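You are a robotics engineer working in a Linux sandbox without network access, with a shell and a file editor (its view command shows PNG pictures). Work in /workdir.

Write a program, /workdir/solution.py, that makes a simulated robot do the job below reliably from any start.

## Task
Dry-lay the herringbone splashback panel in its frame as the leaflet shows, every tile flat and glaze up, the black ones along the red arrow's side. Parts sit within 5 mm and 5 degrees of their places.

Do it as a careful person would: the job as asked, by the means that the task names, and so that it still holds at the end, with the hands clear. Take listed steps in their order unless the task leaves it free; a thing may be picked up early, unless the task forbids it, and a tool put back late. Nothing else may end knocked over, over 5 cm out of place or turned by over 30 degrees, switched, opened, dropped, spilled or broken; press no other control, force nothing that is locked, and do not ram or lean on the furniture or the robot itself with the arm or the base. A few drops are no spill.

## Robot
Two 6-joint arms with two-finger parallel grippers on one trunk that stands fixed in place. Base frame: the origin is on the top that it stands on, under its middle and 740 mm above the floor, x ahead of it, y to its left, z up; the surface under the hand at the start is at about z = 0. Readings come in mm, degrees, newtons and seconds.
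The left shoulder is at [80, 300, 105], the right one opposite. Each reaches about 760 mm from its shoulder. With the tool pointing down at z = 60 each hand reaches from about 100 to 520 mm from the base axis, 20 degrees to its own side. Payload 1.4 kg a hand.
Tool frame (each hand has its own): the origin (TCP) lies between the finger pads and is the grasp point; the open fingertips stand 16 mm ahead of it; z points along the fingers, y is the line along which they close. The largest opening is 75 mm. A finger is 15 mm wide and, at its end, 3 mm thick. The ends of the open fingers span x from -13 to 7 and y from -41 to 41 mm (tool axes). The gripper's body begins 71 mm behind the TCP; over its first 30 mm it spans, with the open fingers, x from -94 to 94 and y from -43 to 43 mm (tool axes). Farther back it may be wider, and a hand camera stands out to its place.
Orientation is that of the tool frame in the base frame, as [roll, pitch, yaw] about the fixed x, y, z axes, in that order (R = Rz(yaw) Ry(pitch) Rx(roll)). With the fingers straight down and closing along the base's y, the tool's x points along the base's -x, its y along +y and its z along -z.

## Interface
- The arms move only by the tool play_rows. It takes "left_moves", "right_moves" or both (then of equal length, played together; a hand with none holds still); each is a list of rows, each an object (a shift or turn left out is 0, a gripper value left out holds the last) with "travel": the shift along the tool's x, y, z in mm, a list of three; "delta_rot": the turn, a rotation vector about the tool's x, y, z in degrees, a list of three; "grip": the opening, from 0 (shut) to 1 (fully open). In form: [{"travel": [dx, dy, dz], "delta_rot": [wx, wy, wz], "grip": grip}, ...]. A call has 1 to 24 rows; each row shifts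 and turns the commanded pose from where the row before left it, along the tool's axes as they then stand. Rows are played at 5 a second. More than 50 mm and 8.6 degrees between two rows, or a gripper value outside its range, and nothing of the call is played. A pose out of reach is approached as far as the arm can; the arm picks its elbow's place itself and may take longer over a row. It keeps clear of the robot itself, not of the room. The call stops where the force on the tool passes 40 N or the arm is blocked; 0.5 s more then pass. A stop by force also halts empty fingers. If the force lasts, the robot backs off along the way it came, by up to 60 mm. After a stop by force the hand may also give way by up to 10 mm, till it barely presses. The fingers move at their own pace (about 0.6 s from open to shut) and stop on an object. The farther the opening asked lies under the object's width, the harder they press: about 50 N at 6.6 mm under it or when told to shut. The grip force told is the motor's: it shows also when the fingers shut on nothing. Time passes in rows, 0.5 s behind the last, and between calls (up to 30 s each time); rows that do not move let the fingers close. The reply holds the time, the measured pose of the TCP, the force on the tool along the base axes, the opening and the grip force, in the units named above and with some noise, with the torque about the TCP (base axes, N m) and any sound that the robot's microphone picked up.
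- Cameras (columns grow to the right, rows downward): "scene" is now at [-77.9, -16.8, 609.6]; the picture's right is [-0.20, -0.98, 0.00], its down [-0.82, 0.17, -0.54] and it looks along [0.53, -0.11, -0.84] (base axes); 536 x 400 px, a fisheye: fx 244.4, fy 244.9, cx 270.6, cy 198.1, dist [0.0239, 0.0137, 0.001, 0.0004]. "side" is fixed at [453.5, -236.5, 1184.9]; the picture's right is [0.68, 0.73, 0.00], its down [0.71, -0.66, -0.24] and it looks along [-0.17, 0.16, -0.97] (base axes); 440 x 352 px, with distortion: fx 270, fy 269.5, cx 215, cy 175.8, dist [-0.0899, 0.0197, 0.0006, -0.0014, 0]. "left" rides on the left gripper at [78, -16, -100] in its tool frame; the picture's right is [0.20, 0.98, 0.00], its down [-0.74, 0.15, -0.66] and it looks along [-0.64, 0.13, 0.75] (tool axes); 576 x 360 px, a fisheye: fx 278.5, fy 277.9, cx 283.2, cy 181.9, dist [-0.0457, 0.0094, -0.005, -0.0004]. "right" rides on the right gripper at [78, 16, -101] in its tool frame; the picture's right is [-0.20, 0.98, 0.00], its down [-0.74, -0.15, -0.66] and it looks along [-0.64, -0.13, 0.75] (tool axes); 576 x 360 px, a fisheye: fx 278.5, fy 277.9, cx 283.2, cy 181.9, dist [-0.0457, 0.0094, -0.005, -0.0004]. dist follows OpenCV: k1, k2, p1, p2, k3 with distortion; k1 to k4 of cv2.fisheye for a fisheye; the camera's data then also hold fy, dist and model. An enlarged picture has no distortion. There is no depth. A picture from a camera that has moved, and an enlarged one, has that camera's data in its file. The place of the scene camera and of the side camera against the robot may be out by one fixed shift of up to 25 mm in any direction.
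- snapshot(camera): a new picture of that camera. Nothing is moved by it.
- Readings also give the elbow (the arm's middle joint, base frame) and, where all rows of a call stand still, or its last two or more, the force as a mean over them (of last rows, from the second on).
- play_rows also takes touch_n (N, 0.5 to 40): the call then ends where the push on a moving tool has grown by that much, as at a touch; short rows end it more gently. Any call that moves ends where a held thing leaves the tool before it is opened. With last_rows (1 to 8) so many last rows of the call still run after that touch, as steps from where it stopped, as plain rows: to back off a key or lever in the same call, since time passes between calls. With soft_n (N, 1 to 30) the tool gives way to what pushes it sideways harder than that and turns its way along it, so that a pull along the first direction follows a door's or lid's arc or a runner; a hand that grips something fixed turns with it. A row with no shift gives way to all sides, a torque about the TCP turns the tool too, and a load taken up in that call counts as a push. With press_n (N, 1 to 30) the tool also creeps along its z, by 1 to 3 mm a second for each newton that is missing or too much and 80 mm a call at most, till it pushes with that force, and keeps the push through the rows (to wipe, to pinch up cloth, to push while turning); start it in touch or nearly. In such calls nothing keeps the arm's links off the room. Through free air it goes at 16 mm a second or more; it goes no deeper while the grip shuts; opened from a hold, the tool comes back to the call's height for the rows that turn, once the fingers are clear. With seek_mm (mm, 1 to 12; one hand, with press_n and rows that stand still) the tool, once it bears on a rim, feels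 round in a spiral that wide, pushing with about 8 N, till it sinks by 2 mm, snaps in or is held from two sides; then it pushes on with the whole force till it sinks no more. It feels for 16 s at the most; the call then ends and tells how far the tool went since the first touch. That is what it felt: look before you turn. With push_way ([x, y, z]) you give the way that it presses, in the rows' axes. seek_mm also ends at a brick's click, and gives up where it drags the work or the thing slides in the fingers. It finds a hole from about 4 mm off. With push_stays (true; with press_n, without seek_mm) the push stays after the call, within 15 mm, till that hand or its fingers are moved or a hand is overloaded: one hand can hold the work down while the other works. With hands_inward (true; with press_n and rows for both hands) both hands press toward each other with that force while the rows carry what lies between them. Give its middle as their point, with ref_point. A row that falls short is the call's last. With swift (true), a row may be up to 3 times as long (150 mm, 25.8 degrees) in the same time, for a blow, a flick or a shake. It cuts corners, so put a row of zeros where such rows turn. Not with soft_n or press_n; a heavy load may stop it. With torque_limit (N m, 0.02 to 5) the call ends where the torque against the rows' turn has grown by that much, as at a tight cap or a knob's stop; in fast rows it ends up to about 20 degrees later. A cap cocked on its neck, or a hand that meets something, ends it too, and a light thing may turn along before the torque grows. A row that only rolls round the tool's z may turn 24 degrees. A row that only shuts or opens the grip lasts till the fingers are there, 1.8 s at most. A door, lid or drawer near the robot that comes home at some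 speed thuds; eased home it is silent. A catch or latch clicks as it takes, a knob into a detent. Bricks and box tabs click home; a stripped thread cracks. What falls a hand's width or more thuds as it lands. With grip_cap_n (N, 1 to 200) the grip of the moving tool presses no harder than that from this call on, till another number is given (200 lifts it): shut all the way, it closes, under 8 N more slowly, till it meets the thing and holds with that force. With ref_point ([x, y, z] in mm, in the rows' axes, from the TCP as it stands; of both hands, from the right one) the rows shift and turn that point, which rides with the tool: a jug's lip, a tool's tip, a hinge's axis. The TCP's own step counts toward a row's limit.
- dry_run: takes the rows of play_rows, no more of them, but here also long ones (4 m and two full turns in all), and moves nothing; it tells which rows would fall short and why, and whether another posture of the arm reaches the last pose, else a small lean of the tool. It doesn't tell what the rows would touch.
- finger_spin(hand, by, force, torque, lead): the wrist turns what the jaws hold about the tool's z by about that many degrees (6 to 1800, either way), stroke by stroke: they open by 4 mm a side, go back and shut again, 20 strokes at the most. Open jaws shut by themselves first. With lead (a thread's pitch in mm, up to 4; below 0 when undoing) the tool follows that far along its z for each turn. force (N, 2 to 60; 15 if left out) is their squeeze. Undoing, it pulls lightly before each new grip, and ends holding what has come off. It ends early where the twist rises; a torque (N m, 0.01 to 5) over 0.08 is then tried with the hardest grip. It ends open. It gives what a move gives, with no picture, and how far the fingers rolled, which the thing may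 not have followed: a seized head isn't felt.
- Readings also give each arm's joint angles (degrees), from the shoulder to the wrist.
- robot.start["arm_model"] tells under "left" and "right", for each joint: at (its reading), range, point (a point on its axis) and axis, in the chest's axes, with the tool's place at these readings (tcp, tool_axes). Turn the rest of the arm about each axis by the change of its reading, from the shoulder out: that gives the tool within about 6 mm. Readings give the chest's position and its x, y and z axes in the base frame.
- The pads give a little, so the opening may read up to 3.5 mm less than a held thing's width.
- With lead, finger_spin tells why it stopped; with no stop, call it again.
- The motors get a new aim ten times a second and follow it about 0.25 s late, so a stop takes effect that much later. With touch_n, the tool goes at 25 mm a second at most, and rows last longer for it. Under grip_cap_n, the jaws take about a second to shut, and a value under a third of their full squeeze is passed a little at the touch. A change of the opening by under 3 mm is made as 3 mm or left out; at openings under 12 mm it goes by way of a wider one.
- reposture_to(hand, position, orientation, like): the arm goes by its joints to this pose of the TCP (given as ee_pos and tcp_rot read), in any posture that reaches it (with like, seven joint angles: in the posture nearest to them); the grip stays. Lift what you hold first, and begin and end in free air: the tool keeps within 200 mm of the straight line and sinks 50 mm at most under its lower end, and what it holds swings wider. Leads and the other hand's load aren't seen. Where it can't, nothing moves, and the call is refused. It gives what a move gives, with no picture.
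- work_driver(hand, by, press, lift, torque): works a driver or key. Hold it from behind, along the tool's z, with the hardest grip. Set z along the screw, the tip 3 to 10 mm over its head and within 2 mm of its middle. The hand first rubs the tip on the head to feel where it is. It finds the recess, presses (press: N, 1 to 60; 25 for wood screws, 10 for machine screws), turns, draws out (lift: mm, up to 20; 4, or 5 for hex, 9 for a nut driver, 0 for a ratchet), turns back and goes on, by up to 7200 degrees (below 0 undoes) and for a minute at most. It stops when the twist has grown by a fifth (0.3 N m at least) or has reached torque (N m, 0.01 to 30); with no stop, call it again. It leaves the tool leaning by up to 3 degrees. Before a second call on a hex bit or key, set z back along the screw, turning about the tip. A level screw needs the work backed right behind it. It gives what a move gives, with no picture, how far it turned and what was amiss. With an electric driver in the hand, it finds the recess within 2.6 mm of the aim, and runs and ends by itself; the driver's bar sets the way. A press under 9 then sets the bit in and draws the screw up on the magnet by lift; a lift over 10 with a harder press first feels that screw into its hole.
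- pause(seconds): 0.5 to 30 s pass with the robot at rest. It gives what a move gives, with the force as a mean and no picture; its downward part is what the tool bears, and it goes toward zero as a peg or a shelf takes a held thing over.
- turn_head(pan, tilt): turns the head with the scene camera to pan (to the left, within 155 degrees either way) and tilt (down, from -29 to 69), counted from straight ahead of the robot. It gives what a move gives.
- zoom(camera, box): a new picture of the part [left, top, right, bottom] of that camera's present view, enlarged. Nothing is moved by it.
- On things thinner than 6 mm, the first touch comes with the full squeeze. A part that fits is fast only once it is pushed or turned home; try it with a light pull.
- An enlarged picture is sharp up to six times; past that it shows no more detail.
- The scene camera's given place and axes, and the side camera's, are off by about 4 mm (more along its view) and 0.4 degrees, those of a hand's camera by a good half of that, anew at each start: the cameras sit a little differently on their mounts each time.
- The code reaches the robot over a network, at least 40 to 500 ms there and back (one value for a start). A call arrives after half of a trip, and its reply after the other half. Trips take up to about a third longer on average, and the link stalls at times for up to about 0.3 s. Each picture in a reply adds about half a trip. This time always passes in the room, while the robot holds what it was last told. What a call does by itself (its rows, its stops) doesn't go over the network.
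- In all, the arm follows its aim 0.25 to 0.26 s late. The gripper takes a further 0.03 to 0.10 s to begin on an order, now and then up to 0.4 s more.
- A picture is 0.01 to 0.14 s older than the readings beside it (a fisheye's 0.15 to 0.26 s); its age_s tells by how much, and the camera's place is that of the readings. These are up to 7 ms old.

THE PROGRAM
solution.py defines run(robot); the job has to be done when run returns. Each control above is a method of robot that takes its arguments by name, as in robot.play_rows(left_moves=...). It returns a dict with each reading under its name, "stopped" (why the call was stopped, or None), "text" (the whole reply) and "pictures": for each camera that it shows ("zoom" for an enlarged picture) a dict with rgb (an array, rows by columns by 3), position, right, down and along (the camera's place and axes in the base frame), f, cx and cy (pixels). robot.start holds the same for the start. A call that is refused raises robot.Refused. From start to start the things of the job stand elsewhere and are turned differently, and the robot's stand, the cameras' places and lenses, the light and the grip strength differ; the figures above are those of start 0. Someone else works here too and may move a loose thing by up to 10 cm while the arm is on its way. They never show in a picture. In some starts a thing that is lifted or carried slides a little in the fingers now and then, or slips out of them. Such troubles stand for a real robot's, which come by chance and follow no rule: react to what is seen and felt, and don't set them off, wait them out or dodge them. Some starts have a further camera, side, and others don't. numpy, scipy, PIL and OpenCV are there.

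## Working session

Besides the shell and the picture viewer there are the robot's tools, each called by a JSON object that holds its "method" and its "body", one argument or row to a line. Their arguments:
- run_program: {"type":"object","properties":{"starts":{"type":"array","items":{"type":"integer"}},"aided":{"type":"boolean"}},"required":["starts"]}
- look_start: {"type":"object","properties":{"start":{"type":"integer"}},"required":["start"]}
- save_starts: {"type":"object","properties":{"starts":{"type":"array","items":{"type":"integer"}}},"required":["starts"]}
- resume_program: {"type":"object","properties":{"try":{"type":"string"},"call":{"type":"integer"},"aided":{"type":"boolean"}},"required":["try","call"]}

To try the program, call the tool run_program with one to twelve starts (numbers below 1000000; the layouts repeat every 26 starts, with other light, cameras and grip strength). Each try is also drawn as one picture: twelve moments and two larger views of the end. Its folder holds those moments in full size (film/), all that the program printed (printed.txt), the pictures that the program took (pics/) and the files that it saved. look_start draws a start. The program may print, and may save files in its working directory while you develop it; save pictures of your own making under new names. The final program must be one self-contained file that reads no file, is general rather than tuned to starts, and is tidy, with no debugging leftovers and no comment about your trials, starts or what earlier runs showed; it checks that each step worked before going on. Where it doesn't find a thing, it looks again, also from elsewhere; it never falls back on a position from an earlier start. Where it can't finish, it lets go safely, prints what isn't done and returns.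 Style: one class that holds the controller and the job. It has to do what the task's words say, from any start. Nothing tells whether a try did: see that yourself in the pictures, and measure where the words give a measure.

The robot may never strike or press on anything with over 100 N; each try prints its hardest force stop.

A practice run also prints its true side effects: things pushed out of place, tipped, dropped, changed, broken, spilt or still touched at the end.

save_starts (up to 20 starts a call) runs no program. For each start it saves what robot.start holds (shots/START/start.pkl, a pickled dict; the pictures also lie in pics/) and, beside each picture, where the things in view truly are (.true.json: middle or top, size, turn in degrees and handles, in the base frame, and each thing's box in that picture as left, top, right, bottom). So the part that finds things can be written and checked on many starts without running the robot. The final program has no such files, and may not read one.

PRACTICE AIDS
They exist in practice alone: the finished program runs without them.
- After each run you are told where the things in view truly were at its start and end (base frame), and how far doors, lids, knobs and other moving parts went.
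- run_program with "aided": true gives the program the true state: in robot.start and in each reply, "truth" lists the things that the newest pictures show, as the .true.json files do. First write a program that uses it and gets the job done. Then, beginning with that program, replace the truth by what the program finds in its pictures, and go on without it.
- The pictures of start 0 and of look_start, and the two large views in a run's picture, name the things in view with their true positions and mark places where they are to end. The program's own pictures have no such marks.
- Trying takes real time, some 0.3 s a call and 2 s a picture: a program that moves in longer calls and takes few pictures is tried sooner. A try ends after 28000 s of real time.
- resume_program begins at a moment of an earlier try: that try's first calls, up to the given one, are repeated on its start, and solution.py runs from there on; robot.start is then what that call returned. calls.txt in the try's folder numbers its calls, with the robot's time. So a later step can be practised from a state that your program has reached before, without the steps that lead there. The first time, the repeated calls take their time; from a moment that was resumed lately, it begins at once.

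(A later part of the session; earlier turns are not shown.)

```bash
cd /workdir && cat src/c*.py
```

```text
    # ---------------------------------------------------------------- pictures

    @staticmethod
    def camera_pose(picture):
        u, _, vt = np.linalg.svd(np.array([picture['right'], picture['down'], picture['along']], float).T)
        return make_pose(u @ vt, picture['position'])

    def zoom(self, camera, box):
        picture = self.robot.zoom(camera=camera, box=[float(edge) for edge in box])['pictures']['zoom']
        return Record(rgb=self.balanced(np.asarray(picture['rgb'], np.float32)), f=picture['f'], centre=np.array([picture['cx'], picture['cy']]),
                      pose=self.camera_pose(picture), covered=np.zeros(np.shape(picture['rgb'])[:2], np.uint8))

    @staticmethod
    def balanced(rgb):
        """Takes out a camera's brightness and colour cast, by giving the wood its usual colour."""
        sample = np.log(rgb[::4, ::4].reshape(-1, 3) + 1)
        warm, cool = sample[:, 0] - sample[:, 1], sample[:, 2] - sample[:, 1]
        wood = sample[(warm - cool > 0.48) & (warm > 0.13) & (warm < 0.45) & (sample[:, 1] > 4.2)]
        if len(wood) < 300:
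            return rgb
        gain = np.log(WOOD / WOOD[1]) - np.median(wood - wood[:, 1:2], 0) + math.log(WOOD[1]) - np.median(wood[:, 1])
        return rgb * np.float32(np.exp(gain))

    @staticmethod
    def pixels(view, points):
        local = transform(inverse(view.pose), points)
        return view.centre + view.f * local[..., :2] / np.maximum(local[..., 2:], 1.0)

    @staticmethod
    def in_sight(view, pixels):
        height, width = view.covered.shape
        x, y = np.clip(pixels[..., 0], 0, width - 1).astype(int), np.clip(pixels[..., 1], 0, height - 1).astype(int)
        return (x > 2) & (y > 2) & (x < width - 3) & (y < height - 3) & (view.covered[y, x] == 0)

    def cover(self, view, points):
        """Marks the part of the picture that this convex piece of the robot takes up."""
        hull = cv2.convexHull(np.clip(self.pixels(view, points), -5000, 5000).round().astype(np.int32))
        cv2.fillConvexPoly(view.covered, hull, 1)
        cv2.polylines(view.covered, [hull], True, 1, 5)

    def hand_view(self, arm, box=(100, 0, 476, 250)):
        view = self.zoom(arm.name, box)
        view.tool = self.true_pose(arm)
        view.pose = view.tool @ arm.lens
        for hull, side in itertools.product(FINGER_HULLS, (1, -1)):
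            self.cover(view, transform(view.tool, (hull + [0, arm.width / 2, 0]) * [1, side, 1]))
        self.cover(view, transform(view.tool, BODY_HULL))
        return view

    def box_round(self, camera, point, half):
        """A box in a fisheye's picture round this point, which is given in the camera's axes."""
        picture = self.robot.start['pictures'][camera]
        aside = math.hypot(*point[:2]) + 1e-6
        angle = math.atan2(aside, point[2])
        angle *= 1 + sum(k * angle ** (2 * i + 2) for i, k in enumerate(picture['dist']))
        height, width = np.shape(picture['rgb'])[:2]
        middle = np.array([picture['cx'], picture['cy']]) + picture['f'] * angle * point[:2] / aside
        middle = np.clip(middle, half, [width - half, height - half])
        return np.r_[middle - half, middle + half]

    def scene_view(self, point, half=95):
        """An enlarged picture from the scene camera round this point of the bench."""
        view = self.zoom('scene', self.box_round('scene', transform(inverse(self.scene_correction @ self.scene_pose), point), half))
        view.pose = self.scene_correction @ view.pose
        for arm in self.arms:
            chain = np.vstack([arm.base * [1, 1, 0], self.posture(arm, arm.reading).chain]) + arm.error[10:13]
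            for start, end in zip(chain, chain[1:]):
                self.cover(view, np.vstack([start + 36 * CUBE, end + 36 * CUBE]))
            hand = transform(self.true_pose(arm), HAND_BALLS[:, :3])[:, None] + 0.7 * HAND_BALLS[:, 3, None, None] * CUBE
            self.cover(view, np.vstack([*hand, chain[-1] + 30 * CUBE]))
        self.cover(view, np.vstack([MAST[0] + 30 * CUBE, MAST[1] + 8 * CUBE]))
        return view

    def find_fingertips(self, arm):
        """Where the hand's camera truly sits against the fingers, from the tips of the open fingers; None if unclear."""
        view = self.zoom(arm.name, self.box_round(arm.name, transform(inverse(arm.mount), TIP_CORNER * [1, 0, 1]), 125))
        view.pose = arm.mount
        # The fingers stay dark from picture to picture, while dark things behind them do not.
        arm.backdrop = np.maximum(arm.backdrop, cv2.GaussianBlur(view.rgb.max(-1), (0, 0), 0.8))
        normal_matrix, pull = np.zeros((3, 3)), np.zeros(3)
        rays = []
        for side in (1, -1):
            tip = (TIP_CORNER + [0, arm.width / 2, 0]) * [1, side, 1]
            x, y = self.pixels(view, tip).astype(int)
            window = arm.backdrop[y - 45:y + 70, x - 55:x + 56]
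            finger = behind = np.percentile(window[-20:], 12)
            for least in (1.45, 1):
                labels = cv2.connectedComponents(np.uint8(window < least * (finger + behind) / 2))[1]
                rows, columns = np.nonzero(labels == np.bincount(labels[-8:].ravel(), minlength=2)[1:].argmax() + 1)
                if not len(rows) or rows.min() < 8:
                    return None
                column = columns[rows <= rows.min() + 3].mean()
                behind = np.median(window[rows.min() - 8:rows.min() - 3, int(column)])
            found = np.array([x - 55 + column, y - 45.5 + rows.min()])
            ray = arm.mount[:3, :3] @ np.r_[(found - view.centre) / view.f, 1]
            rays.append((np.eye(3) - np.outer(ray, ray) / (ray @ ray), tip))
            normal_matrix += rays[-1][0]
            pull += rays[-1][0] @ tip
        place = np.linalg.solve(normal_matrix, pull)
        fits = all(np.linalg.norm(across @ (tip - place)) < 0.7 for across, tip in rays)
        return place if fits and np.linalg.norm(place - arm.mount[:3, 3]) < 11 else None

    # ---------------------------------------------------------------- coarse search in a view from above

    def from_above(self, views, low, high, z):
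        """Colour classes on a level plane, in cells of 2 mm from its corner low to its corner high."""
        x, y = np.meshgrid(np.arange(low[0], high[0], 2.0), np.arange(low[1], high[1], 2.0), indexing='ij')
        points = np.stack([x, y, np.full_like(x, z)], -1)
        rgb, rank = np.zeros(points.shape, np.float32), np.zeros(x.shape)
        for view in views:
            pixels = self.pixels(view, points)
            own_rank = self.in_sight(view, pixels) / (1 + np.abs(pixels - len(view.rgb) / 2).max(-1))
            better = own_rank > rank
            rgb[better] = cv2.remap(cv2.blur(view.rgb, (2, 2)), pixels.astype(np.float32) + 0.5, None, cv2.INTER_LINEAR)[better]
            rank[better] = own_rank[better]
        seen = rank > 0
        red, green, blue = (np.log(rgb + 8) - np.log(WOOD + 8)).transpose(2, 0, 1)
        warm, cool = red - green, blue - green
        thing = ramp(cool - warm, 0.18, 0.36) * seen
        classes = {'thing': thing, 'wood': seen - thing, 'red': ramp(warm, 0.25, 0.45) * seen,
                   'green': ramp(-warm - cool, 0.02, 0.16) * thing, 'blue': ramp(cool, 0.46, 0.58) * ramp(-warm, 0.35, 0.48) * thing}
        neutral = np.clip(thing - classes['green'] - classes['blue'], 0, 1)
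        classes.update(black=neutral * ramp(-green, 0.35, 0.8), white=neutral * ramp(green, -0.2, 0.3))
        smooth = cv2.GaussianBlur(np.dstack([green, 2 * warm, 2 * cool]).astype(np.float32), (0, 0), 0.7)
        step = cv2.morphologyEx(smooth, cv2.MORPH_GRADIENT, np.ones((3, 3), np.uint8)).max(-1)
        classes['edge'] = ramp(step, 0.08, 0.25) * cv2.erode(np.uint8(seen), np.ones((5, 5), np.uint8))
        return Record(low=np.asarray(low[:2], float), seen=seen, **{name: np.float32(values) for name, values in classes.items()})

    @staticmethod
    def stencil(size, yaw, inner, outer):
        """Weights for the band between two distances from a rectangle's outline (below zero: inside it)."""
        cells = np.arange(-(half := int(math.hypot(*np.add(size, 2 * max(outer, 0))) / 4) + 1), half + 1) * 2.0
        c, s = math.cos(math.radians(yaw)), math.sin(math.radians(yaw))
        distance = np.maximum(np.abs(c * cells[:, None] + s * cells) - size[0] / 2, np.abs(c * cells - s * cells[:, None]) - size[1] / 2)
        weights = (ramp(distance, inner - 1, inner + 1) * ramp(-distance, -outer - 1, 1 - outer)).astype(np.float32)
        return weights / weights.sum()

    def match(self, plan, size, yaws, inside, around, inside_band=(-99, -2), around_band=(5, 13), apart=24):
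        """Places (score, x, y, yaw), best first, where a rectangle of one class lies within a band of another."""
        best, best_yaw = np.full(inside.shape, -9, np.float32), np.zeros(inside.shape)
        for yaw in yaws:
            score = sum(cv2.filter2D(2 * values - plan.seen, -1, self.stencil(size, yaw, *band), borderType=cv2.BORDER_CONSTANT)
                        for values, band in ((inside, inside_band), (around, around_band))) / 2
            best_yaw[score > best] = yaw
            best = np.maximum(best, score)
        rows, columns = np.nonzero((best == cv2.dilate(best, np.ones((apart // 2 | 1,) * 2, np.uint8))) & (best > 0.1))
        return sorted(((best[i, j], *(plan.low + [2 * i, 2 * j]), best_yaw[i, j]) for i, j in zip(rows, columns)), reverse=True)

    def share(self, plan, values, pose, length, width):
        """The mean of a class over a rectangle."""
        along, across = np.meshgrid(np.linspace(-length / 2, length / 2, 25), np.linspace(-width / 2, width / 2, 13))
        cells = (transform(pose, np.stack([along, across, 0 * along], -1))[..., 1::-1] - plan.low[::-1]) / 2
        return float(cv2.remap(np.float32(values), np.float32(cells), None, cv2.INTER_LINEAR).mean())

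    def has_colour(self, plan, kind, pose):
        """Highlights may bleach much of a glaze, so a little of its colour tells."""
        shares = {name: self.share(plan, getattr(plan, name), pose, *np.subtract(TILE[kind][:2], 8)) for name in TILE}
        if kind == 'green':
            return shares['green'] > 0.15
        if kind == 'white':
            return shares['green'] <= 0.15 and shares['blue'] + shares['black'] < 0.2
        return shares['green'] < 0.3 and (shares['black'] + shares['blue'] > 0.15 if kind == 'black' else shares['blue'] + shares['white'] > 0.35)

    # ---------------------------------------------------------------- exact fit of outlines

    @staticmethod
    def outline(kind, eye, ground):
        """Edges that an eye at this place in a thing's own axes sees: points, direction, outward normal, signal."""
        def silhouette(normal, out, top, radius):
            ahead, above = eye @ normal - out, eye[2] - top
            return normal * (out - radius + radius * above / math.hypot(ahead, above)) \
                + UP * (top - radius - radius * ahead / math.hypot(ahead, above))

        edges = []
        for axis, sign in itertools.product((0, 1), (1, -1)):
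            normal, direction = sign * np.eye(3)[axis], np.eye(3)[1 - axis]
            if kind == 'frame':
                inner, half = OPENING[axis], OPENING[1 - axis] - 4
                if eye @ normal < inner:
                    lines = [(normal * (inner + 0.5) + UP * BATTEN_TOP, half, -normal, 'batten'),
                             (normal * inner + UP * BOARD, half, -normal, 'wood')]
                else:
                    lines = [(normal * inner + UP * BATTEN_TOP, half, -normal, 'wood')]
                if eye @ normal < inner + BATTEN:
                    lines.append((normal * (inner + BATTEN) + UP * BATTEN_TOP, half + BATTEN, normal, 'batten'))
                else:
                    lines.append((normal * (inner + BATTEN) + UP * BOARD, half + BATTEN, normal, 'wood'))
            else:
                *halves, radius = GLAZE[kind]
                half = halves[1 - axis] - radius - 1.5
                beyond = eye @ normal - halves[axis]
                if kind == 'black' and ground == 'board' and beyond > 4:
                    lines = [(normal * halves[axis] + UP * FOOT_HEIGHT, half, normal, 'foot')]
                elif beyond < 10:
                    signal = 'glaze' if kind == 'black' and ground == 'wood' else kind
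                    lines = [(silhouette(normal, halves[axis], TILE[kind][2], radius), half, normal, signal)]
                elif kind == 'black':
                    # The lower its side is seen from, the farther up it mirrors the bench.
                    lines = [(normal * halves[axis] + UP * (9.5 + 3.3 * ramp(beyond / eye[2], 0.3, 0.9)), half, normal, 'glaze')]
                else:
                    lines = [(normal * (halves[axis] - 0.2) + UP * (TILE[kind][2] - 0.3), half, normal, 'top')]
            for middle, half, outward, signal in lines:
                count = max(6, int(half / (3 if kind == 'frame' else 2)))
                edges.append((middle + np.linspace(-half, half, count)[:, None] * direction, direction, outward, signal))
        return edges

    @staticmethod
    def solids(kind):
        """A thing as boxes in its own axes: lower and upper corner."""
        if kind != 'frame':
            corner = np.array([*GLAZE[kind][:2], TILE[kind][2]])
            return [(corner * [-1, -1, 0], corner)]
        x, y = OPENING
        return [(np.array([x0, y0, 0]), np.array([x1, y1, BATTEN_TOP])) for x0, y0, x1, y1 in (
            (x, -y - BATTEN, x + BATTEN, y + BATTEN), (-x - BATTEN, -y - BATTEN, -x, y + BATTEN),
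            (-x, y, x, y + BATTEN), (-x, -y - BATTEN, x, -y))]

    @staticmethod
    def ground(thing):
        return 'air' if thing.spread is HELD else 'board' if thing.pose[2, 3] > 3 else 'wood'

    def find_edges(self, view, things, poses, reach):
        """Looks for the things' edges within this many mm of where these poses put them."""
        eye, parts = view.pose[:3, 3], []
        grounds = np.array([self.ground(thing) for thing in things])
        for index, (thing, pose) in enumerate(zip(things, poses)):
            for points, direction, outward, signal in self.outline(thing.kind, transform(inverse(pose), eye), grounds[index]):
                parts.append([points, transform(pose, points)] + [np.repeat([value], len(points), 0) for value in (
                    pose[:3, :3] @ direction, pose[:3, :3] @ outward, signal, index, len(parts), int(direction[0]))])
        local, points, direction, outward, signal, owner, line, axis = (np.concatenate(column) for column in zip(*parts))
        pixels = self.pixels(view, points)
        along = self.pixels(view, points + direction) - pixels
        along /= np.linalg.norm(along, axis=1, keepdims=True) + 1e-9
        normal = along[:, ::-1] * [-1, 1]
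        normal *= np.sign(((self.pixels(view, points + outward) - pixels) * normal).sum(1))[:, None]
        depth = (points - eye) @ view.pose[:3, 2]
        scale = np.hypot(view.f, ((pixels - view.centre) * normal).sum(1)) / np.maximum(depth, 1)
        shown = (depth > 20) & self.in_sight(view, pixels + 3 * normal) & self.in_sight(view, pixels - 3 * normal)
        # Far off and at a grazing angle, the edges of the frame and the panel run into each other.
        crowded = np.array([thing.kind == 'frame' or thing.spread is LAID for thing in things])[owner]
        shown &= ~crowded | (np.linalg.norm(points - eye, axis=1) < np.maximum(190, 3 * (eye[2] - points[:, 2])))
        # In the frame, a black tile does not stand out from another tile or from the dark gap along a batten.
        dark = (np.array([thing.kind == 'black' for thing in things]) & (grounds == 'board'))[owner]
        if dark.any():
            behind = eye + (points - eye) * (BATTEN_TOP - eye[2]) / (points[:, 2:] - eye[2])
            past_batten = (np.abs(transform(inverse(self.frame.pose), behind)[:, :2]) - OPENING).max(1)
            shown &= ~dark | (past_batten < -8) | (past_batten > 3)
        for index, (thing, pose) in enumerate(zip(things, poses)):
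            start = transform(inverse(pose), points)
            nearest = np.where(dark & (signal == 'black') & (thing.kind != 'frame'), -1, 0)
            ray = transform(inverse(pose), eye) - start + 1e-9
            for low, high in self.solids(thing.kind):
                near, far = np.sort([(low - 0.6 - start) / ray, (high + 0.6 - start) / ray], 0)
                shown &= (owner == index) | (np.maximum(near.max(1), nearest) > far.min(1))
        total = np.bincount(owner, minlength=len(things))
        local, signal, owner, line, axis, pixels, along, normal, scale = (
            column[shown] for column in (local, signal, owner, line, axis, pixels, along, normal, scale))
        edges = Record(local=local, owner=owner, line=line, axis=axis, normal=normal, scale=scale, signal=signal, total=total,
                       pixels=pixels, found=np.zeros(len(owner), bool))
        if len(owner):
            grooved = np.array([GROOVED[ground] for ground in grounds])[owner, None]
            offset, edges.found = self.find_steps(view, pixels, along, normal, signal, grooved, np.maximum(2.5, reach * scale))
            edges.pixels = pixels + offset[:, None] * normal
        return edges

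    @staticmethod
    def find_steps(view, pixels, along, normal, signal, grooved, reach):
        """The strongest fall of each point's colour signal along its normal: its offset, and whether it is clear."""
        pace = np.maximum(0.5, reach / 20)
        offsets = np.arange(-25, 26) * pace[:, None]
        colours = sum(cv2.remap(view.rgb, np.float32((pixels + k * along)[:, None] + offsets[..., None] * normal[:, None]),
                                None, cv2.INTER_LINEAR, borderMode=cv2.BORDER_REPLICATE) for k in range(-2, 3)) / 5
        red, green, blue = np.log(colours + 12).transpose(2, 0, 1)
        brightest = cv2.morphologyEx(np.maximum(np.maximum(red, green), blue), cv2.MORPH_OPEN, np.ones((1, 7), np.uint8))
        signals = {'green': 1.5 * (green - np.maximum(red, blue)) + grooved * green, 'blue': blue - np.maximum(red, green) + grooved * blue,
                   'white': np.minimum(np.minimum(red, green), blue), 'black': -0.6 * brightest,
                   'top': blue, 'glaze': blue - red, 'foot': blue - red - 0.4 * brightest, 'wood': red - blue, 'batten': 2 * red}
        values = np.select([(signal == name)[:, None] for name in signals], list(signals.values()))
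        fall = np.zeros_like(values)
        fall[:, 5:-5] = (values[:, 2:-8] + values[:, 3:-7] - values[:, 7:-3] - values[:, 8:-2]) / 2
        nearness = np.exp(-0.5 * (offsets / reach[:, None]) ** 2) * (np.abs(offsets) <= reach[:, None])
        row, peak = np.arange(len(pixels)), np.clip((fall * nearness).argmax(1), 5, 45)
        window = colours[row[:, None], peak[:, None] + np.arange(-4, 5)]
        contrast = window[:, :1] - window[:, -1:]
        inside = np.clip(((window - window[:, -1:]) * contrast).sum(-1) / ((contrast ** 2).sum(-1) + 1e-3), 0, 1)
        return (offsets[row, peak] + (inside.sum(1) - 4.5) * pace,
                (fall[row, peak] > 0.1) & (np.abs(offsets[row, peak]) < reach - pace))

    def fit(self, view, pivot, covariance, things, reaches=(7, 4, 2.5, 1.5, 1.2), start=0.0):
        """Moves the camera (about the pivot) and the things till their outlines lie on the picture's edges.

        Each thing has a kind, a pose and a spread (in its own axes, or a covariance); a held tile rides with the camera.
        """
        count = len(things) + 1
        axes = [np.kron(np.eye(2), thing.pose[:3, :3]) for thing in things]
        priors = [np.linalg.inv(covariance)] + [
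            a / thing.spread ** 2 @ a.T if thing.spread.ndim == 1 else np.linalg.inv(thing.spread) for a, thing in zip(axes, things)]
        changes = np.zeros((count, 6))
        changes[0] = start
        seen_from = Record(**vars(view))
        rides = np.array([among(thing, [arm.held for arm in self.arms]) for thing in things])
        rounded = np.array([thing.kind == 'black' for thing in things])

        def arrange():
            correction = moved(pivot, changes[0]) @ inverse(pivot)
            seen_from.pose = correction @ view.pose
            return [(correction if held else np.eye(4)) @ moved(thing.pose, change)
                    for thing, change, held in zip(things, changes[1:], rides)]

        for reach in reaches:
            edges = self.find_edges(seen_from, things, arrange(), reach)
            rows = np.arange(len(edges.owner))[:, None]
            for _ in range(4):
                poses = np.array(arrange())
                origins = poses[edges.owner, :3, 3]
                points = np.einsum('nij,nj->ni', poses[edges.owner, :3, :3], edges.local) + origins
                miss = ((self.pixels(seen_from, points) - edges.pixels) * edges.normal).sum(1) / edges.scale
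                local = transform(inverse(seen_from.pose), points)
                slope = np.c_[edges.normal, -(edges.normal * local[:, :2]).sum(1) / local[:, 2]] @ seen_from.pose[:3, :3].T
                slope /= np.linalg.norm(slope, axis=1, keepdims=True)
                jacobian = np.zeros((len(miss), 6 * count))
                jacobian[:, :6] = -np.c_[slope, np.cross(points - pivot[:3, 3] - changes[0, :3], slope)] * ~rides[edges.owner, None]
                jacobian[rows, 6 * edges.owner[:, None] + np.arange(6, 12)] = np.c_[slope, np.cross(points - origins, slope)]
                noise = (0.3 + 0.3 / edges.scale) * np.where(rounded[edges.owner], 1.8, 1.0)
                weight = edges.found / noise ** 2 / (1 + (miss / np.maximum(0.8 * noise, reach / 4)) ** 2)
                # All points of one edge share a small error, and a thing may lie much farther off than expected.
                by_line = (np.unique(edges.line)[:, None] == edges.line) * weight
                shared = by_line / (by_line.sum(1) + 1e-9)[:, None]
                bias = shared @ noise / 2
                weighted = jacobian.T * weight - ((by_line @ jacobian).T * bias ** 2 / (1 + by_line.sum(1) * bias ** 2)) @ by_line
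                prior = block_diag(*(part / (1 + change @ part @ change / 12) for part, change in zip(priors, changes)))
                information = weighted @ jacobian + prior
                changes -= np.linalg.solve(information, weighted @ miss + prior @ changes.ravel()).reshape(-1, 6)
        edges.miss, edges.agrees = miss, edges.found & (np.abs(miss) < 1.6 * noise)
        shown, agreeing = (np.bincount(2 * edges.owner + edges.axis, weights, 2 * len(things)).reshape(-1, 2)
                           for weights in (None, edges.agrees))
        doubt, by_axis = np.linalg.inv(information), agreeing / np.maximum(shown, 6)
        # The ends of a black tile in the frame are mostly hidden.
        pinned = np.where(rounded & [self.ground(thing) == 'board' for thing in things], by_axis[:, 1], by_axis.min(1))
        return Record(change=changes[0], poses=arrange(), camera=seen_from.pose, covariance=doubt[:6, :6], edges=edges,
                      doubts=[doubt[i:i + 6, i:i + 6] for i in range(6, 6 * count, 6)],
                      agreeing=agreeing.sum(1), points=shown.sum(1), shown=shown.sum(1) / edges.total,
                      support=agreeing.sum(1) / np.maximum(shown.sum(1), 1), pinned=pinned,
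                      sides=[np.sum(np.bincount(edges.line, edges.agrees & (edges.owner == i)) >= 3) for i in range(len(things))])
```

```bash
cd /workdir && cat src/d*.py
```

```text
    # ---------------------------------------------------------------- the map of the bench

    @staticmethod
    def footprint(tile, pose=None, margin=0.0):
        length, width, _ = TILE[tile.kind]
        return rectangle(tile.pose if pose is None else pose, length + 2 * margin, width + 2 * margin)

    def frame_footprint(self):
        return rectangle(self.frame.pose, *(2 * (OPENING + BATTEN)))

    def battens(self):
        return [rectangle(self.frame.pose @ shift(*(low + high)[:2] / 2), *(high - low)[:2]) for low, high in self.solids('frame')]

    def feet(self):
        """The outlines of the robot's feet on the bench."""
        return [rectangle(shift(*arm.base[:2]), 70, 195) for arm in self.arms] + [rectangle(shift(*MAST[0]), 90, 90)]

    def obstacles(self, but):
        """The outline and the top of everything that lies on the bench, but for one tile."""
        return [(outline, BATTEN_TOP) for outline in self.battens()] + [(outline, 5.0) for outline in self.feet()] + [
            (self.footprint(tile), self.footprint(tile)[:, 2].max() + TILE[tile.kind][2]) for tile in self.tiles if tile is not but]

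    def survey(self):
        """Looks the bench over with the scene camera, both arms out of the way."""
        swing = next(self.park_swings)
        for arm in self.arms:
            self.park(arm, swing)
        views = [self.scene_view([x, y, 0]) for x in (30, 450) for y in (-480, 0, 480)]
        if self.frame is None:
            self.find_frame(views)
        plan = self.from_above(views, MAP_LOW, MAP_HIGH, 12)
        self.map_bench(plan)
        self.map_tiles(views, plan)

    def find_frame(self, views):
        """Finds the frame and its arrow; the frame's known size also sets the scene camera's height and tilt right."""
        plan = self.from_above(views, MAP_LOW, MAP_HIGH, BATTEN_TOP)
        for _, x, y, yaw in self.match(plan, 2 * OPENING, range(0, 180, 5), plan.thing, plan.wood, (-40, -2), (3, 19), 100)[:3]:
            view = self.scene_view([x, y, 0], 100)
            frame = Record(kind='frame', pose=flat(x, y, yaw), spread=spread(20, 0.01, 0.002, 4))
            result = self.fit(view, view.pose, np.diag(spread(0.1, 14, 0.5, 0.01) ** 2), [frame], (14, 10, 7, 4, 2.5, 2))
            correction = result.camera @ inverse(view.pose)
            view.pose, pose = result.camera, result.poses[0]
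            near = self.from_above([view], pose[:2, 3] - 230, pose[:2, 3] + 230, BATTEN_TOP)
            ends = [pose, pose @ turn('z', 180)]
            reds = [self.share(near, near.red, end @ shift(OPENING[0] + BATTEN / 2, 0), BATTEN, 40) for end in ends]
            if result.support[0] > 0.4 and max(reds) > 0.04 + 2 * min(reds):
                frame.pose, frame.spread = ends[int(np.argmax(reds))], FIXED
                self.frame, self.scene_correction = frame, correction @ self.scene_correction
                for other in views:
                    other.pose = correction @ other.pose
                return
        raise RuntimeError('the frame with its red arrow was not found')

    def map_bench(self, plan):
        """Notes where the bench top is, where it is bare, and how far each spot is from the standing leaflet."""
        wood = cv2.morphologyEx(np.uint8(plan.wood > 0.5), cv2.MORPH_OPEN, np.ones((15, 15), np.uint8))
        count, labels, stats, middles = cv2.connectedComponentsWithStats(wood)
        pieces = [i for i in range(1, count) if stats[i, cv2.CC_STAT_AREA] > 1500
                  and np.linalg.norm(MAP_LOW + 2 * middles[i, ::-1] - self.frame.pose[:2, 3]) < 800]
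        spots = cv2.findNonZero(np.uint8(np.isin(labels, pieces)))
        top = cv2.fillConvexPoly(np.zeros_like(wood), cv2.convexHull(spots), 1)
        things = cv2.morphologyEx(np.uint8(plan.thing > 0.5), cv2.MORPH_CLOSE, np.ones((3, 3), np.uint8)) & top
        cv2.fillConvexPoly(things, np.int32(self.cells(self.frame_footprint())[::-1]).T, 0)
        outlines = cv2.findContours(things, cv2.RETR_EXTERNAL, cv2.CHAIN_APPROX_SIMPLE)[0]
        square = np.uint8(self.stencil((84, 84), yaw_of(self.frame.pose), -99, 0) > 0)
        large = cv2.morphologyEx(cv2.drawContours(things, outlines, -1, 1, -1), cv2.MORPH_OPEN, square)
        # The leaflet stands behind the frame; of what it covers in the picture, only its foot is seen in its true place.
        spots = transform(inverse(self.frame.pose), np.pad(MAP_LOW + 2 * np.argwhere(large), ((0, 0), (0, 1))))
        spots = spots[spots[:, 0] > OPENING[0]]
        beside = np.ones_like(large)
        if len(spots):
            foot = spots[spots[:, 0] < spots[:, 0].min() + 40] + [8, 0, 0]
            cells = self.cells(transform(self.frame.pose, np.vstack([foot, foot + [200, 0, 0]])))
            cv2.fillConvexPoly(beside, cv2.convexHull(np.int32(cells[::-1]).T), 0)
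        self.bench = Record(top=top > 0, bare=plan.wood > 0.5, leaflet=large > 0, to_leaflet=2 * cv2.distanceTransform(beside, cv2.DIST_L2, 5))

    def map_tiles(self, views, plan, confirmed=()):
        """Drops loose tiles from the map that are gone, and adds those that show up."""
        self.tiles = [tile for tile in self.tiles if tile.pose[2, 3] > 3 or among(tile, confirmed)
                      or self.share(plan, plan.wood, tile.pose, *np.subtract(TILE[tile.kind][:2], 8)) < 0.55]
        places = []
        for kinds, period in ((('green', 'white'), 180), (('blue',), 90), (('black',), 180)):
            found = self.match(plan, TILE[kinds[0]][:2], range(0, period, 10), plan.thing, plan.wood)
            places += [(score, kind, flat(x, y, yaw)) for score, x, y, yaw in found if score > 0.45 for kind in kinds]
        settled = [self.footprint(tile) for tile in self.tiles if tile.spread is PERCHED] + [self.footprint(tile) for tile in confirmed]
        for score, kind, pose in sorted(places, key=lambda place: -place[0]):
            tile = Record(kind=kind, pose=pose, spread=spread(8, 0.005, 0.005, 6), slot=None)
            core = self.footprint(tile, margin=-7)
            # The small tiles are told by their shape alone, where that is clear: glare may take all of their colour.
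            plain = score > {'black': 0.8, 'blue': 0.92}.get(kind, 1)
            if (any(gap(core, outline) < 0 for outline in [self.frame_footprint()] + settled)
                    or any(gap(self.footprint(tile, margin=-10), outline) < -12 for outline in self.feet())
                    or self.bench.to_leaflet[self.cells(pose[:3, 3])] < 8 or not (plain or self.has_colour(plan, kind, pose))
                    or self.share(plan, plan.seen, pose, *np.add(TILE[kind][:2], 14)) < 0.86):
                continue
            view = max(views, key=lambda view: self.in_sight(view, self.pixels(view, core)).sum()
                       - np.abs(self.pixels(view, pose[:3, 3]) / len(view.rgb) - 0.5).max())
            result = self.fit(view, view.pose, np.diag(spread(0.002, 4, 0.0005, 0.0005) ** 2), [tile], (8, 5, 3, 2))
            if result.support[0] < (0.4 if plain else 0.6) or result.sides[0] < (2 if plain else 3 if kind == 'black' else 4):
                continue
            tile.pose, tile.spread = result.poses[0], LOOSE
            settled.append(self.footprint(tile))
            known = [other for other in self.tiles
                     if other.spread is LOOSE and gap(self.footprint(other), self.footprint(tile, margin=-7)) < 0]
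            same = next((other for other in known if other.kind in (kind, 'green' if kind == 'white' else kind)), None)
            self.tiles = [other for other in self.tiles if other is same or not among(other, known)]
            if same is None:
                self.tiles.append(tile)
            elif self.misplacement(same, tile.pose) > 7:
                same.pose = min(self.alike_poses(kind, tile.pose), key=lambda alike: abs(wrapped(yaw_of(alike) - yaw_of(same.pose))))

    @staticmethod
    def alike_poses(kind, pose):
        """The poses in which a tile looks the same."""
        return [pose @ turn('z', yaw) for yaw in range(0, 360, 90 if kind == 'blue' else 180)]

    def misplacement(self, tile, pose):
        """How far the tile's worst corner is from lying at this pose, seen from above."""
        return min(np.linalg.norm((self.footprint(tile) - self.footprint(tile, alike))[:, :2], axis=1).max()
                   for alike in self.alike_poses(tile.kind, pose))

    def loose_tiles(self, kind):
        return [tile for tile in self.tiles if tile.kind == kind and tile.slot is None]

    def forget(self, tile):
        self.tiles = [other for other in self.tiles if other is not tile]
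        if tile.slot is not None:
            tile.slot.tile, tile.slot = None, None

    def lose(self, arm, tile):
        """Takes a tile off the map; this arm is to look for it."""
        self.forget(tile)
        arm.lost = tile

    @staticmethod
    def stray(kind, pose):
        """A tile that is not on the map, but may lie about here."""
        return Record(kind=kind, pose=pose, spread=LOOSE, slot=None)

    def without_things(self, cells, but=None):
        """These cells of the map, less those that the frame, the tiles and the robot take up."""
        cells = np.uint8(cells)
        for outline in [self.frame_footprint()] + [outline for outline, _ in self.obstacles(but)]:
            cv2.fillConvexPoly(cells, np.int32(self.cells(outline)[::-1]).T, 0)
        return cells

    def resting(self, tile, pose):
        """The pose in which a tile comes to rest at this place, on whatever lies there."""
        level = flat(*pose[:2, 3], yaw_of(pose))
        length, width, _ = TILE[tile.kind]
        spots = np.array(list(itertools.product(np.linspace(-1, 1, 21) * (length / 2 - 2), np.linspace(-1, 1, 11) * (width / 2 - 2), [1])))
        points, heights = transform(level, spots)[:, :2], np.zeros(len(spots))
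        for outline, top in self.obstacles(tile) + [(self.frame_footprint(), BOARD)]:
            if gap(outline, self.footprint(tile, level)) < 0:
                heights = np.maximum(heights, [top * (cv2.pointPolygonTest(np.float32(outline[:, :2]), point, False) > 0) for point in points])
        along, across, z = linprog([0, 0, 1], -spots, -heights, bounds=(None, None)).x
        return level @ shift(0, 0, z) @ turn('y', -math.degrees(math.atan(along))) @ turn('x', math.degrees(math.atan(across)))

    def search(self, kind):
        """Looks for such a tile with the hands: where the map does not explain the bench, where one fell, and in the frame."""
        visits = np.zeros(self.bench.top.shape, int)
        cells = MAP_LOW + 2 * np.indices(visits.shape).transpose(1, 2, 0)
        while not self.loose_tiles(kind):
            unclear = self.without_things(self.bench.top & ~self.bench.bare & ~self.bench.leaflet)
            unclear = cv2.GaussianBlur(np.float32(cv2.erode(unclear, np.ones((7, 7)))), (0, 0), 12)
            cell = np.unravel_index(np.argmax((unclear > 0.06) * (3 + unclear / 2 - visits)), visits.shape)
            if unclear[cell] <= 0.06 or visits[cell] >= 3:
                break
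            stations = self.stations(cells[cell], 100)[visits[cell]:]
            visits += np.linalg.norm(cells - cells[cell], axis=-1) < 70
            if stations:
                self.attempt('search', lambda: self.look_from(*stations[0]))
        halves = [self.stray(kind, self.frame.pose @ shift(0, side * OPENING[1] / 2)) for side in (1, -1)]
        for tile in self.fallen[::-1] + halves:
            if tile.kind == kind and not self.loose_tiles(kind):
                arm = min(self.arms, key=lambda arm: math.dist(arm.base[:2], tile.pose[:2, 3]))
                arm.lost = self.stray(kind, tile.pose)
                self.find_lost(arm)

    # ---------------------------------------------------------------- looking with a hand

    def take_turn(self, arm):
        """Clears the way for this arm and, the first time, gets to know it."""
        self.park(self.arms[1 - arm.index])
        self.rise(arm)
        if not arm.calibrated:
            self.calibrate(arm)

    def calibrate(self, arm):
        """Measures the camera against the fingertips, and the arm's error against the things on the bench."""
        marks = [tile.pose[:3, 3] for tile in self.tiles] + list(self.frame_footprint()) * 2
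        stations = [self.about_base(arm, swing, radius, 85) for swing in range(-100, 101, 20) for radius in (240, 320, 400)]
        stations = sorted((tool for tool in stations if self.within_reach(arm, tool, 2)), key=lambda tool: -sum(
            math.exp(-(np.linalg.norm(mark[:2] - tool[:2, 3]) / 130) ** 2) for mark in marks))
        earlier, looks = None, 0
        for number, tool in enumerate(stations[:9]):
            self.travel(arm, tool, FULL_OPENING)
            if arm.lens is arm.mount:
                place = self.find_fingertips(arm)
                if place is not None and earlier is not None and np.linalg.norm(place - earlier) < 0.8:
                    arm.lens = make_pose(arm.mount[:3, :3], place)
                earlier = place
            if arm.lens is not arm.mount or number > 5:
                looks += self.look(arm).trusted
            if looks >= 2:
                break
        arm.calibrated = True

    def look_from(self, arm, tool):
        self.take_turn(arm)
        self.travel(arm, tool, FULL_OPENING)
        return self.look(arm, explore=230)

    def viewpoints(self, arm, point, height):
        """Poses at this height from which the hand's camera sees a point of the bench past the fingers."""
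        outward = math.degrees(math.atan2(point[1] - arm.base[1], point[0] - arm.base[0]))
        tools = [flat(*point[:2], yaw, height) @ shift(x - 4 * lean, y) @ turn('y', 180 - lean) for lean in (0, 20, 35)
                 for yaw in (yaw_of(arm.reading), outward) for x, y in ((60, 0), (30, 80), (30, -80), (-50, 0))]
        return [tool for tool in tools if self.within_reach(arm, tool, 8)]

    def stations(self, point, height):
        """The viewpoints of both arms, as (arm, pose), those of the nearer arm first."""
        arms = sorted(self.arms, key=lambda arm: math.dist(arm.base[:2], point[:2]))
        return [(arm, tool) for arm in arms for tool in self.viewpoints(arm, point, height)]

    def lock(self, arm, view, things):
        """Fits a hand's picture to the map; where much of the map disagrees, also as if the arm's error had been misjudged."""
        to_pose = self.error_map(arm, arm.reading)
        resting = np.array([thing is not arm.held for thing in things])

        def fit(doubt, *settings):
            result = self.fit(view, view.tool, to_pose @ doubt @ to_pose.T, things, *settings)
            strayed = np.array([math.dist(pose[:2, 3], thing.pose[:2, 3]) for thing, pose in zip(things, result.poses)])
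            result.scores = resting * result.agreeing / (1 + (strayed / 11) ** 4)
            result.score, result.doubt = result.scores.sum(), doubt
            result.trusted = result.score > max(24, 0.45 * result.points[resting].sum())
            result.doubtful = not result.trusted and result.points[resting].sum() > 60
            return result

        best = first = fit(arm.doubt)
        if first.score < 0.7 * first.points[resting].sum() or not arm.calibrated:
            for start in self.starts(view, things):
                other = fit(arm.doubt + ARM_DOUBT / 2, (10, 7, 4, 2.5, 1.5, 1.2), start)
                witnesses = other.scores > np.maximum(0.6 * other.points, 15)
                if other.trusted and other.score > max(best.score, 1.15 * first.score + 10) and witnesses[0] + witnesses.sum() > 1:
                    best = other
        arm.doubt = best.doubt
        return best

    def starts(self, view, things):
        """Changes of the tool's estimate that would make a mapped thing meet a like thing in the picture."""
        middle = view.tool[:2, 3]
        plan = self.from_above([view], middle - 260, middle + 260, 14)
        starts = []
        for thing in sorted(things, key=lambda thing: (thing is not self.frame) * math.dist(thing.pose[:2, 3], middle)):
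            yaws = yaw_of(thing.pose) + np.arange(-6, 7, 3)
            if thing is self.frame:
                places = self.match(plan, 2 * OPENING, yaws, plan.thing, plan.wood, (-20, -2), (3, 19))
            elif thing.spread is LOOSE and len(starts) < 4:
                places = [place for place in self.match(plan, TILE[thing.kind][:2], yaws, plan.thing, plan.wood) if place[0] > 0.4]
            else:
                continue
            starts += [change_between(view.tool, thing.pose @ inverse(flat(x, y, yaw)) @ view.tool)
                       for _, x, y, yaw in places if math.dist(thing.pose[:2, 3], (x, y)) < 55][:1]
        return starts

    def look(self, arm, focus=None, explore=0):
        """Takes a picture with the hand and brings the arm's error and the poses of the things in it up to date.

        The result tells whether the picture could be trusted, which tiles were clear in it, and how much of the focus's outline agrees.
        """
        view = self.hand_view(arm)
        if arm.held is not None:
            arm.held.pose = view.tool @ arm.grasp
        things = [self.frame] + [tile for tile in self.tiles if np.linalg.norm(tile.pose[:2, 3] - view.tool[:2, 3]) < 230]
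        result = self.lock(arm, view, things)
        result.view, result.focus, result.focus_support, result.focus_hidden, result.clear = view, 0.0, 0.0, False, []
        if result.trusted:
            self.learn_error(arm, result.change, result.covariance)
            view.pose = result.camera
        confirmed = []
        for index, (thing, pose, support, pinned) in enumerate(zip(things, result.poses, result.support, result.pinned)):
            if thing is arm.held:
                self.update_hold(arm, arm.lens @ inverse(result.camera) @ pose, support)
            elif result.trusted and thing is not self.frame:
                credible = thing is focus or support * pinned * result.shown[index] > 0.45 or not self.leaves_place(thing, pose)
                if credible and support > 0.4 and pinned > 0.2:
                    thing.pose = pose
                if credible and min(support, 1.5 * pinned) > 0.7:
                    result.clear.append(thing)
                if thing.spread is LOOSE and support > 0.6 and result.sides[index] > 2:
                    confirmed.append(thing)
            if thing is focus:
                result.focus_hidden = result.points[index] < 30
                if result.trusted or thing is arm.held:
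                    result.focus, result.focus_support, result.focus_doubt = min(support, 1.5 * pinned), support, result.doubts[index]
        if explore:
            if arm.held is not None:
                self.cover(view, transform(arm.held.pose, CUBE * np.add(TILE[arm.held.kind], 4) / 2 + 7 * UP))
            self.explore(view, explore, confirmed)
        return result

    def leaves_place(self, tile, pose):
        """Whether this pose takes a laid tile well away from its place, which only a clear sight of it may do."""
        return tile.spread is LAID and math.dist(pose[:2, 3], (self.frame.pose @ tile.slot.aim)[:2, 3]) > 3 and self.misplacement(tile, pose) > 1.5

    def update_hold(self, arm, hold, support):
        """Takes over how the tile is seen to sit in the fingers; a larger change only where no other edges are near it."""
        outline = self.footprint(arm.held)
        if support > 0.35 and size_of(change_between(arm.grasp, hold)) < 3:
            arm.hold = hold
        elif support > 0.5 and all(top < outline[:, 2].min() - 5 or gap(outline, other) > 6 for other, top in self.obstacles(arm.held)):
            arm.hold = arm.grasp = hold
        arm.held.pose = self.true_pose(arm) @ arm.hold

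    def explore(self, view, reach, confirmed):
        """Maps what a hand's picture shows within this reach of the fingers."""
        low = np.clip(2 * np.floor((view.pose[:2, 3] + 0.6 * view.pose[2, 3] * view.pose[:2, 2] - reach) / 2), MAP_LOW, MAP_HIGH - 2 * reach)
        plan = self.from_above([view], low, low + 2 * reach, 12)
        self.map_tiles([view], plan, confirmed)
        row, column = self.cells(low)
        patch = np.s_[row:row + reach, column:column + reach]
        self.bench.bare[patch] = np.where(plan.seen, plan.wood > 0.5, self.bench.bare[patch])

    def fallen_in(self, view, tile):
        """The pose near its last known one at which this picture shows a lost tile, lying on whatever it fell on; or None."""
        eye, height, size = view.pose[:3, 3], TILE[tile.kind][2], np.multiply(GLAZE[tile.kind][:2], 2)

        def top_in_picture(kind, pose):
            return np.float32(self.pixels(view, rectangle(pose, *TILE[kind])))

        guesses, fits = [], []
        for z in (14, 30):
            plan = self.from_above([view], tile.pose[:2, 3] - 160, tile.pose[:2, 3] + 160, z)
            inside = plan.black if tile.kind == 'black' else plan.thing * (1 - plan.edge)
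            for _, x, y, yaw in self.match(plan, size, range(0, 180, 6), inside, plan.edge, (-99, -5), (-2, 2), 12)[:14]:
                pose = flat(x, y, yaw)
                for _ in range(3):
                    top = self.resting(tile, pose)[2, 3] + height
                    pose = flat(*(eye + ([x, y, z] - eye) * (top - eye[2]) / (z - eye[2]))[:2], yaw)
                guesses.append(pose)
        for pose in [tile.pose] + guesses:
            guess = Record(kind=tile.kind, pose=self.resting(tile, pose), spread=spread(6, 3, 4, 5))
            plan = self.from_above([view], pose[:2, 3] - 60, pose[:2, 3] + 60, guess.pose[2, 3] + height)
            if self.share(plan, getattr(plan, tile.kind), pose, *(size - 8)) < 0.3:
                continue
            result = self.fit(view, view.pose, np.diag(FIXED ** 2), [guess], (10, 7, 4, 2.5, 1.5))
            outline = top_in_picture(tile.kind, result.poses[0])
            known = any(cv2.intersectConvexConvex(outline, top_in_picture(other.kind, other.pose))[0] > 0.55 * cv2.contourArea(outline)
                        for other in self.tiles if other.kind == tile.kind)
            # A gap in the panel looks much like a white tile, but has an open side.
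            closed = result.pinned[0] > 0.62 and result.sides[0] == 4 if tile.kind == 'white' else result.pinned[0] > 0.45
            borne = abs(result.poses[0][2, 3] - self.resting(tile, result.poses[0])[2, 3]) < 6
            if closed and borne and not known and result.shown[0] > 0.55 and result.support[0] > 0.65:
                fits.append((result.support[0] * result.shown[0], result.poses[0]))
        return max(fits, key=lambda entry: entry[0])[1] if fits else None
```

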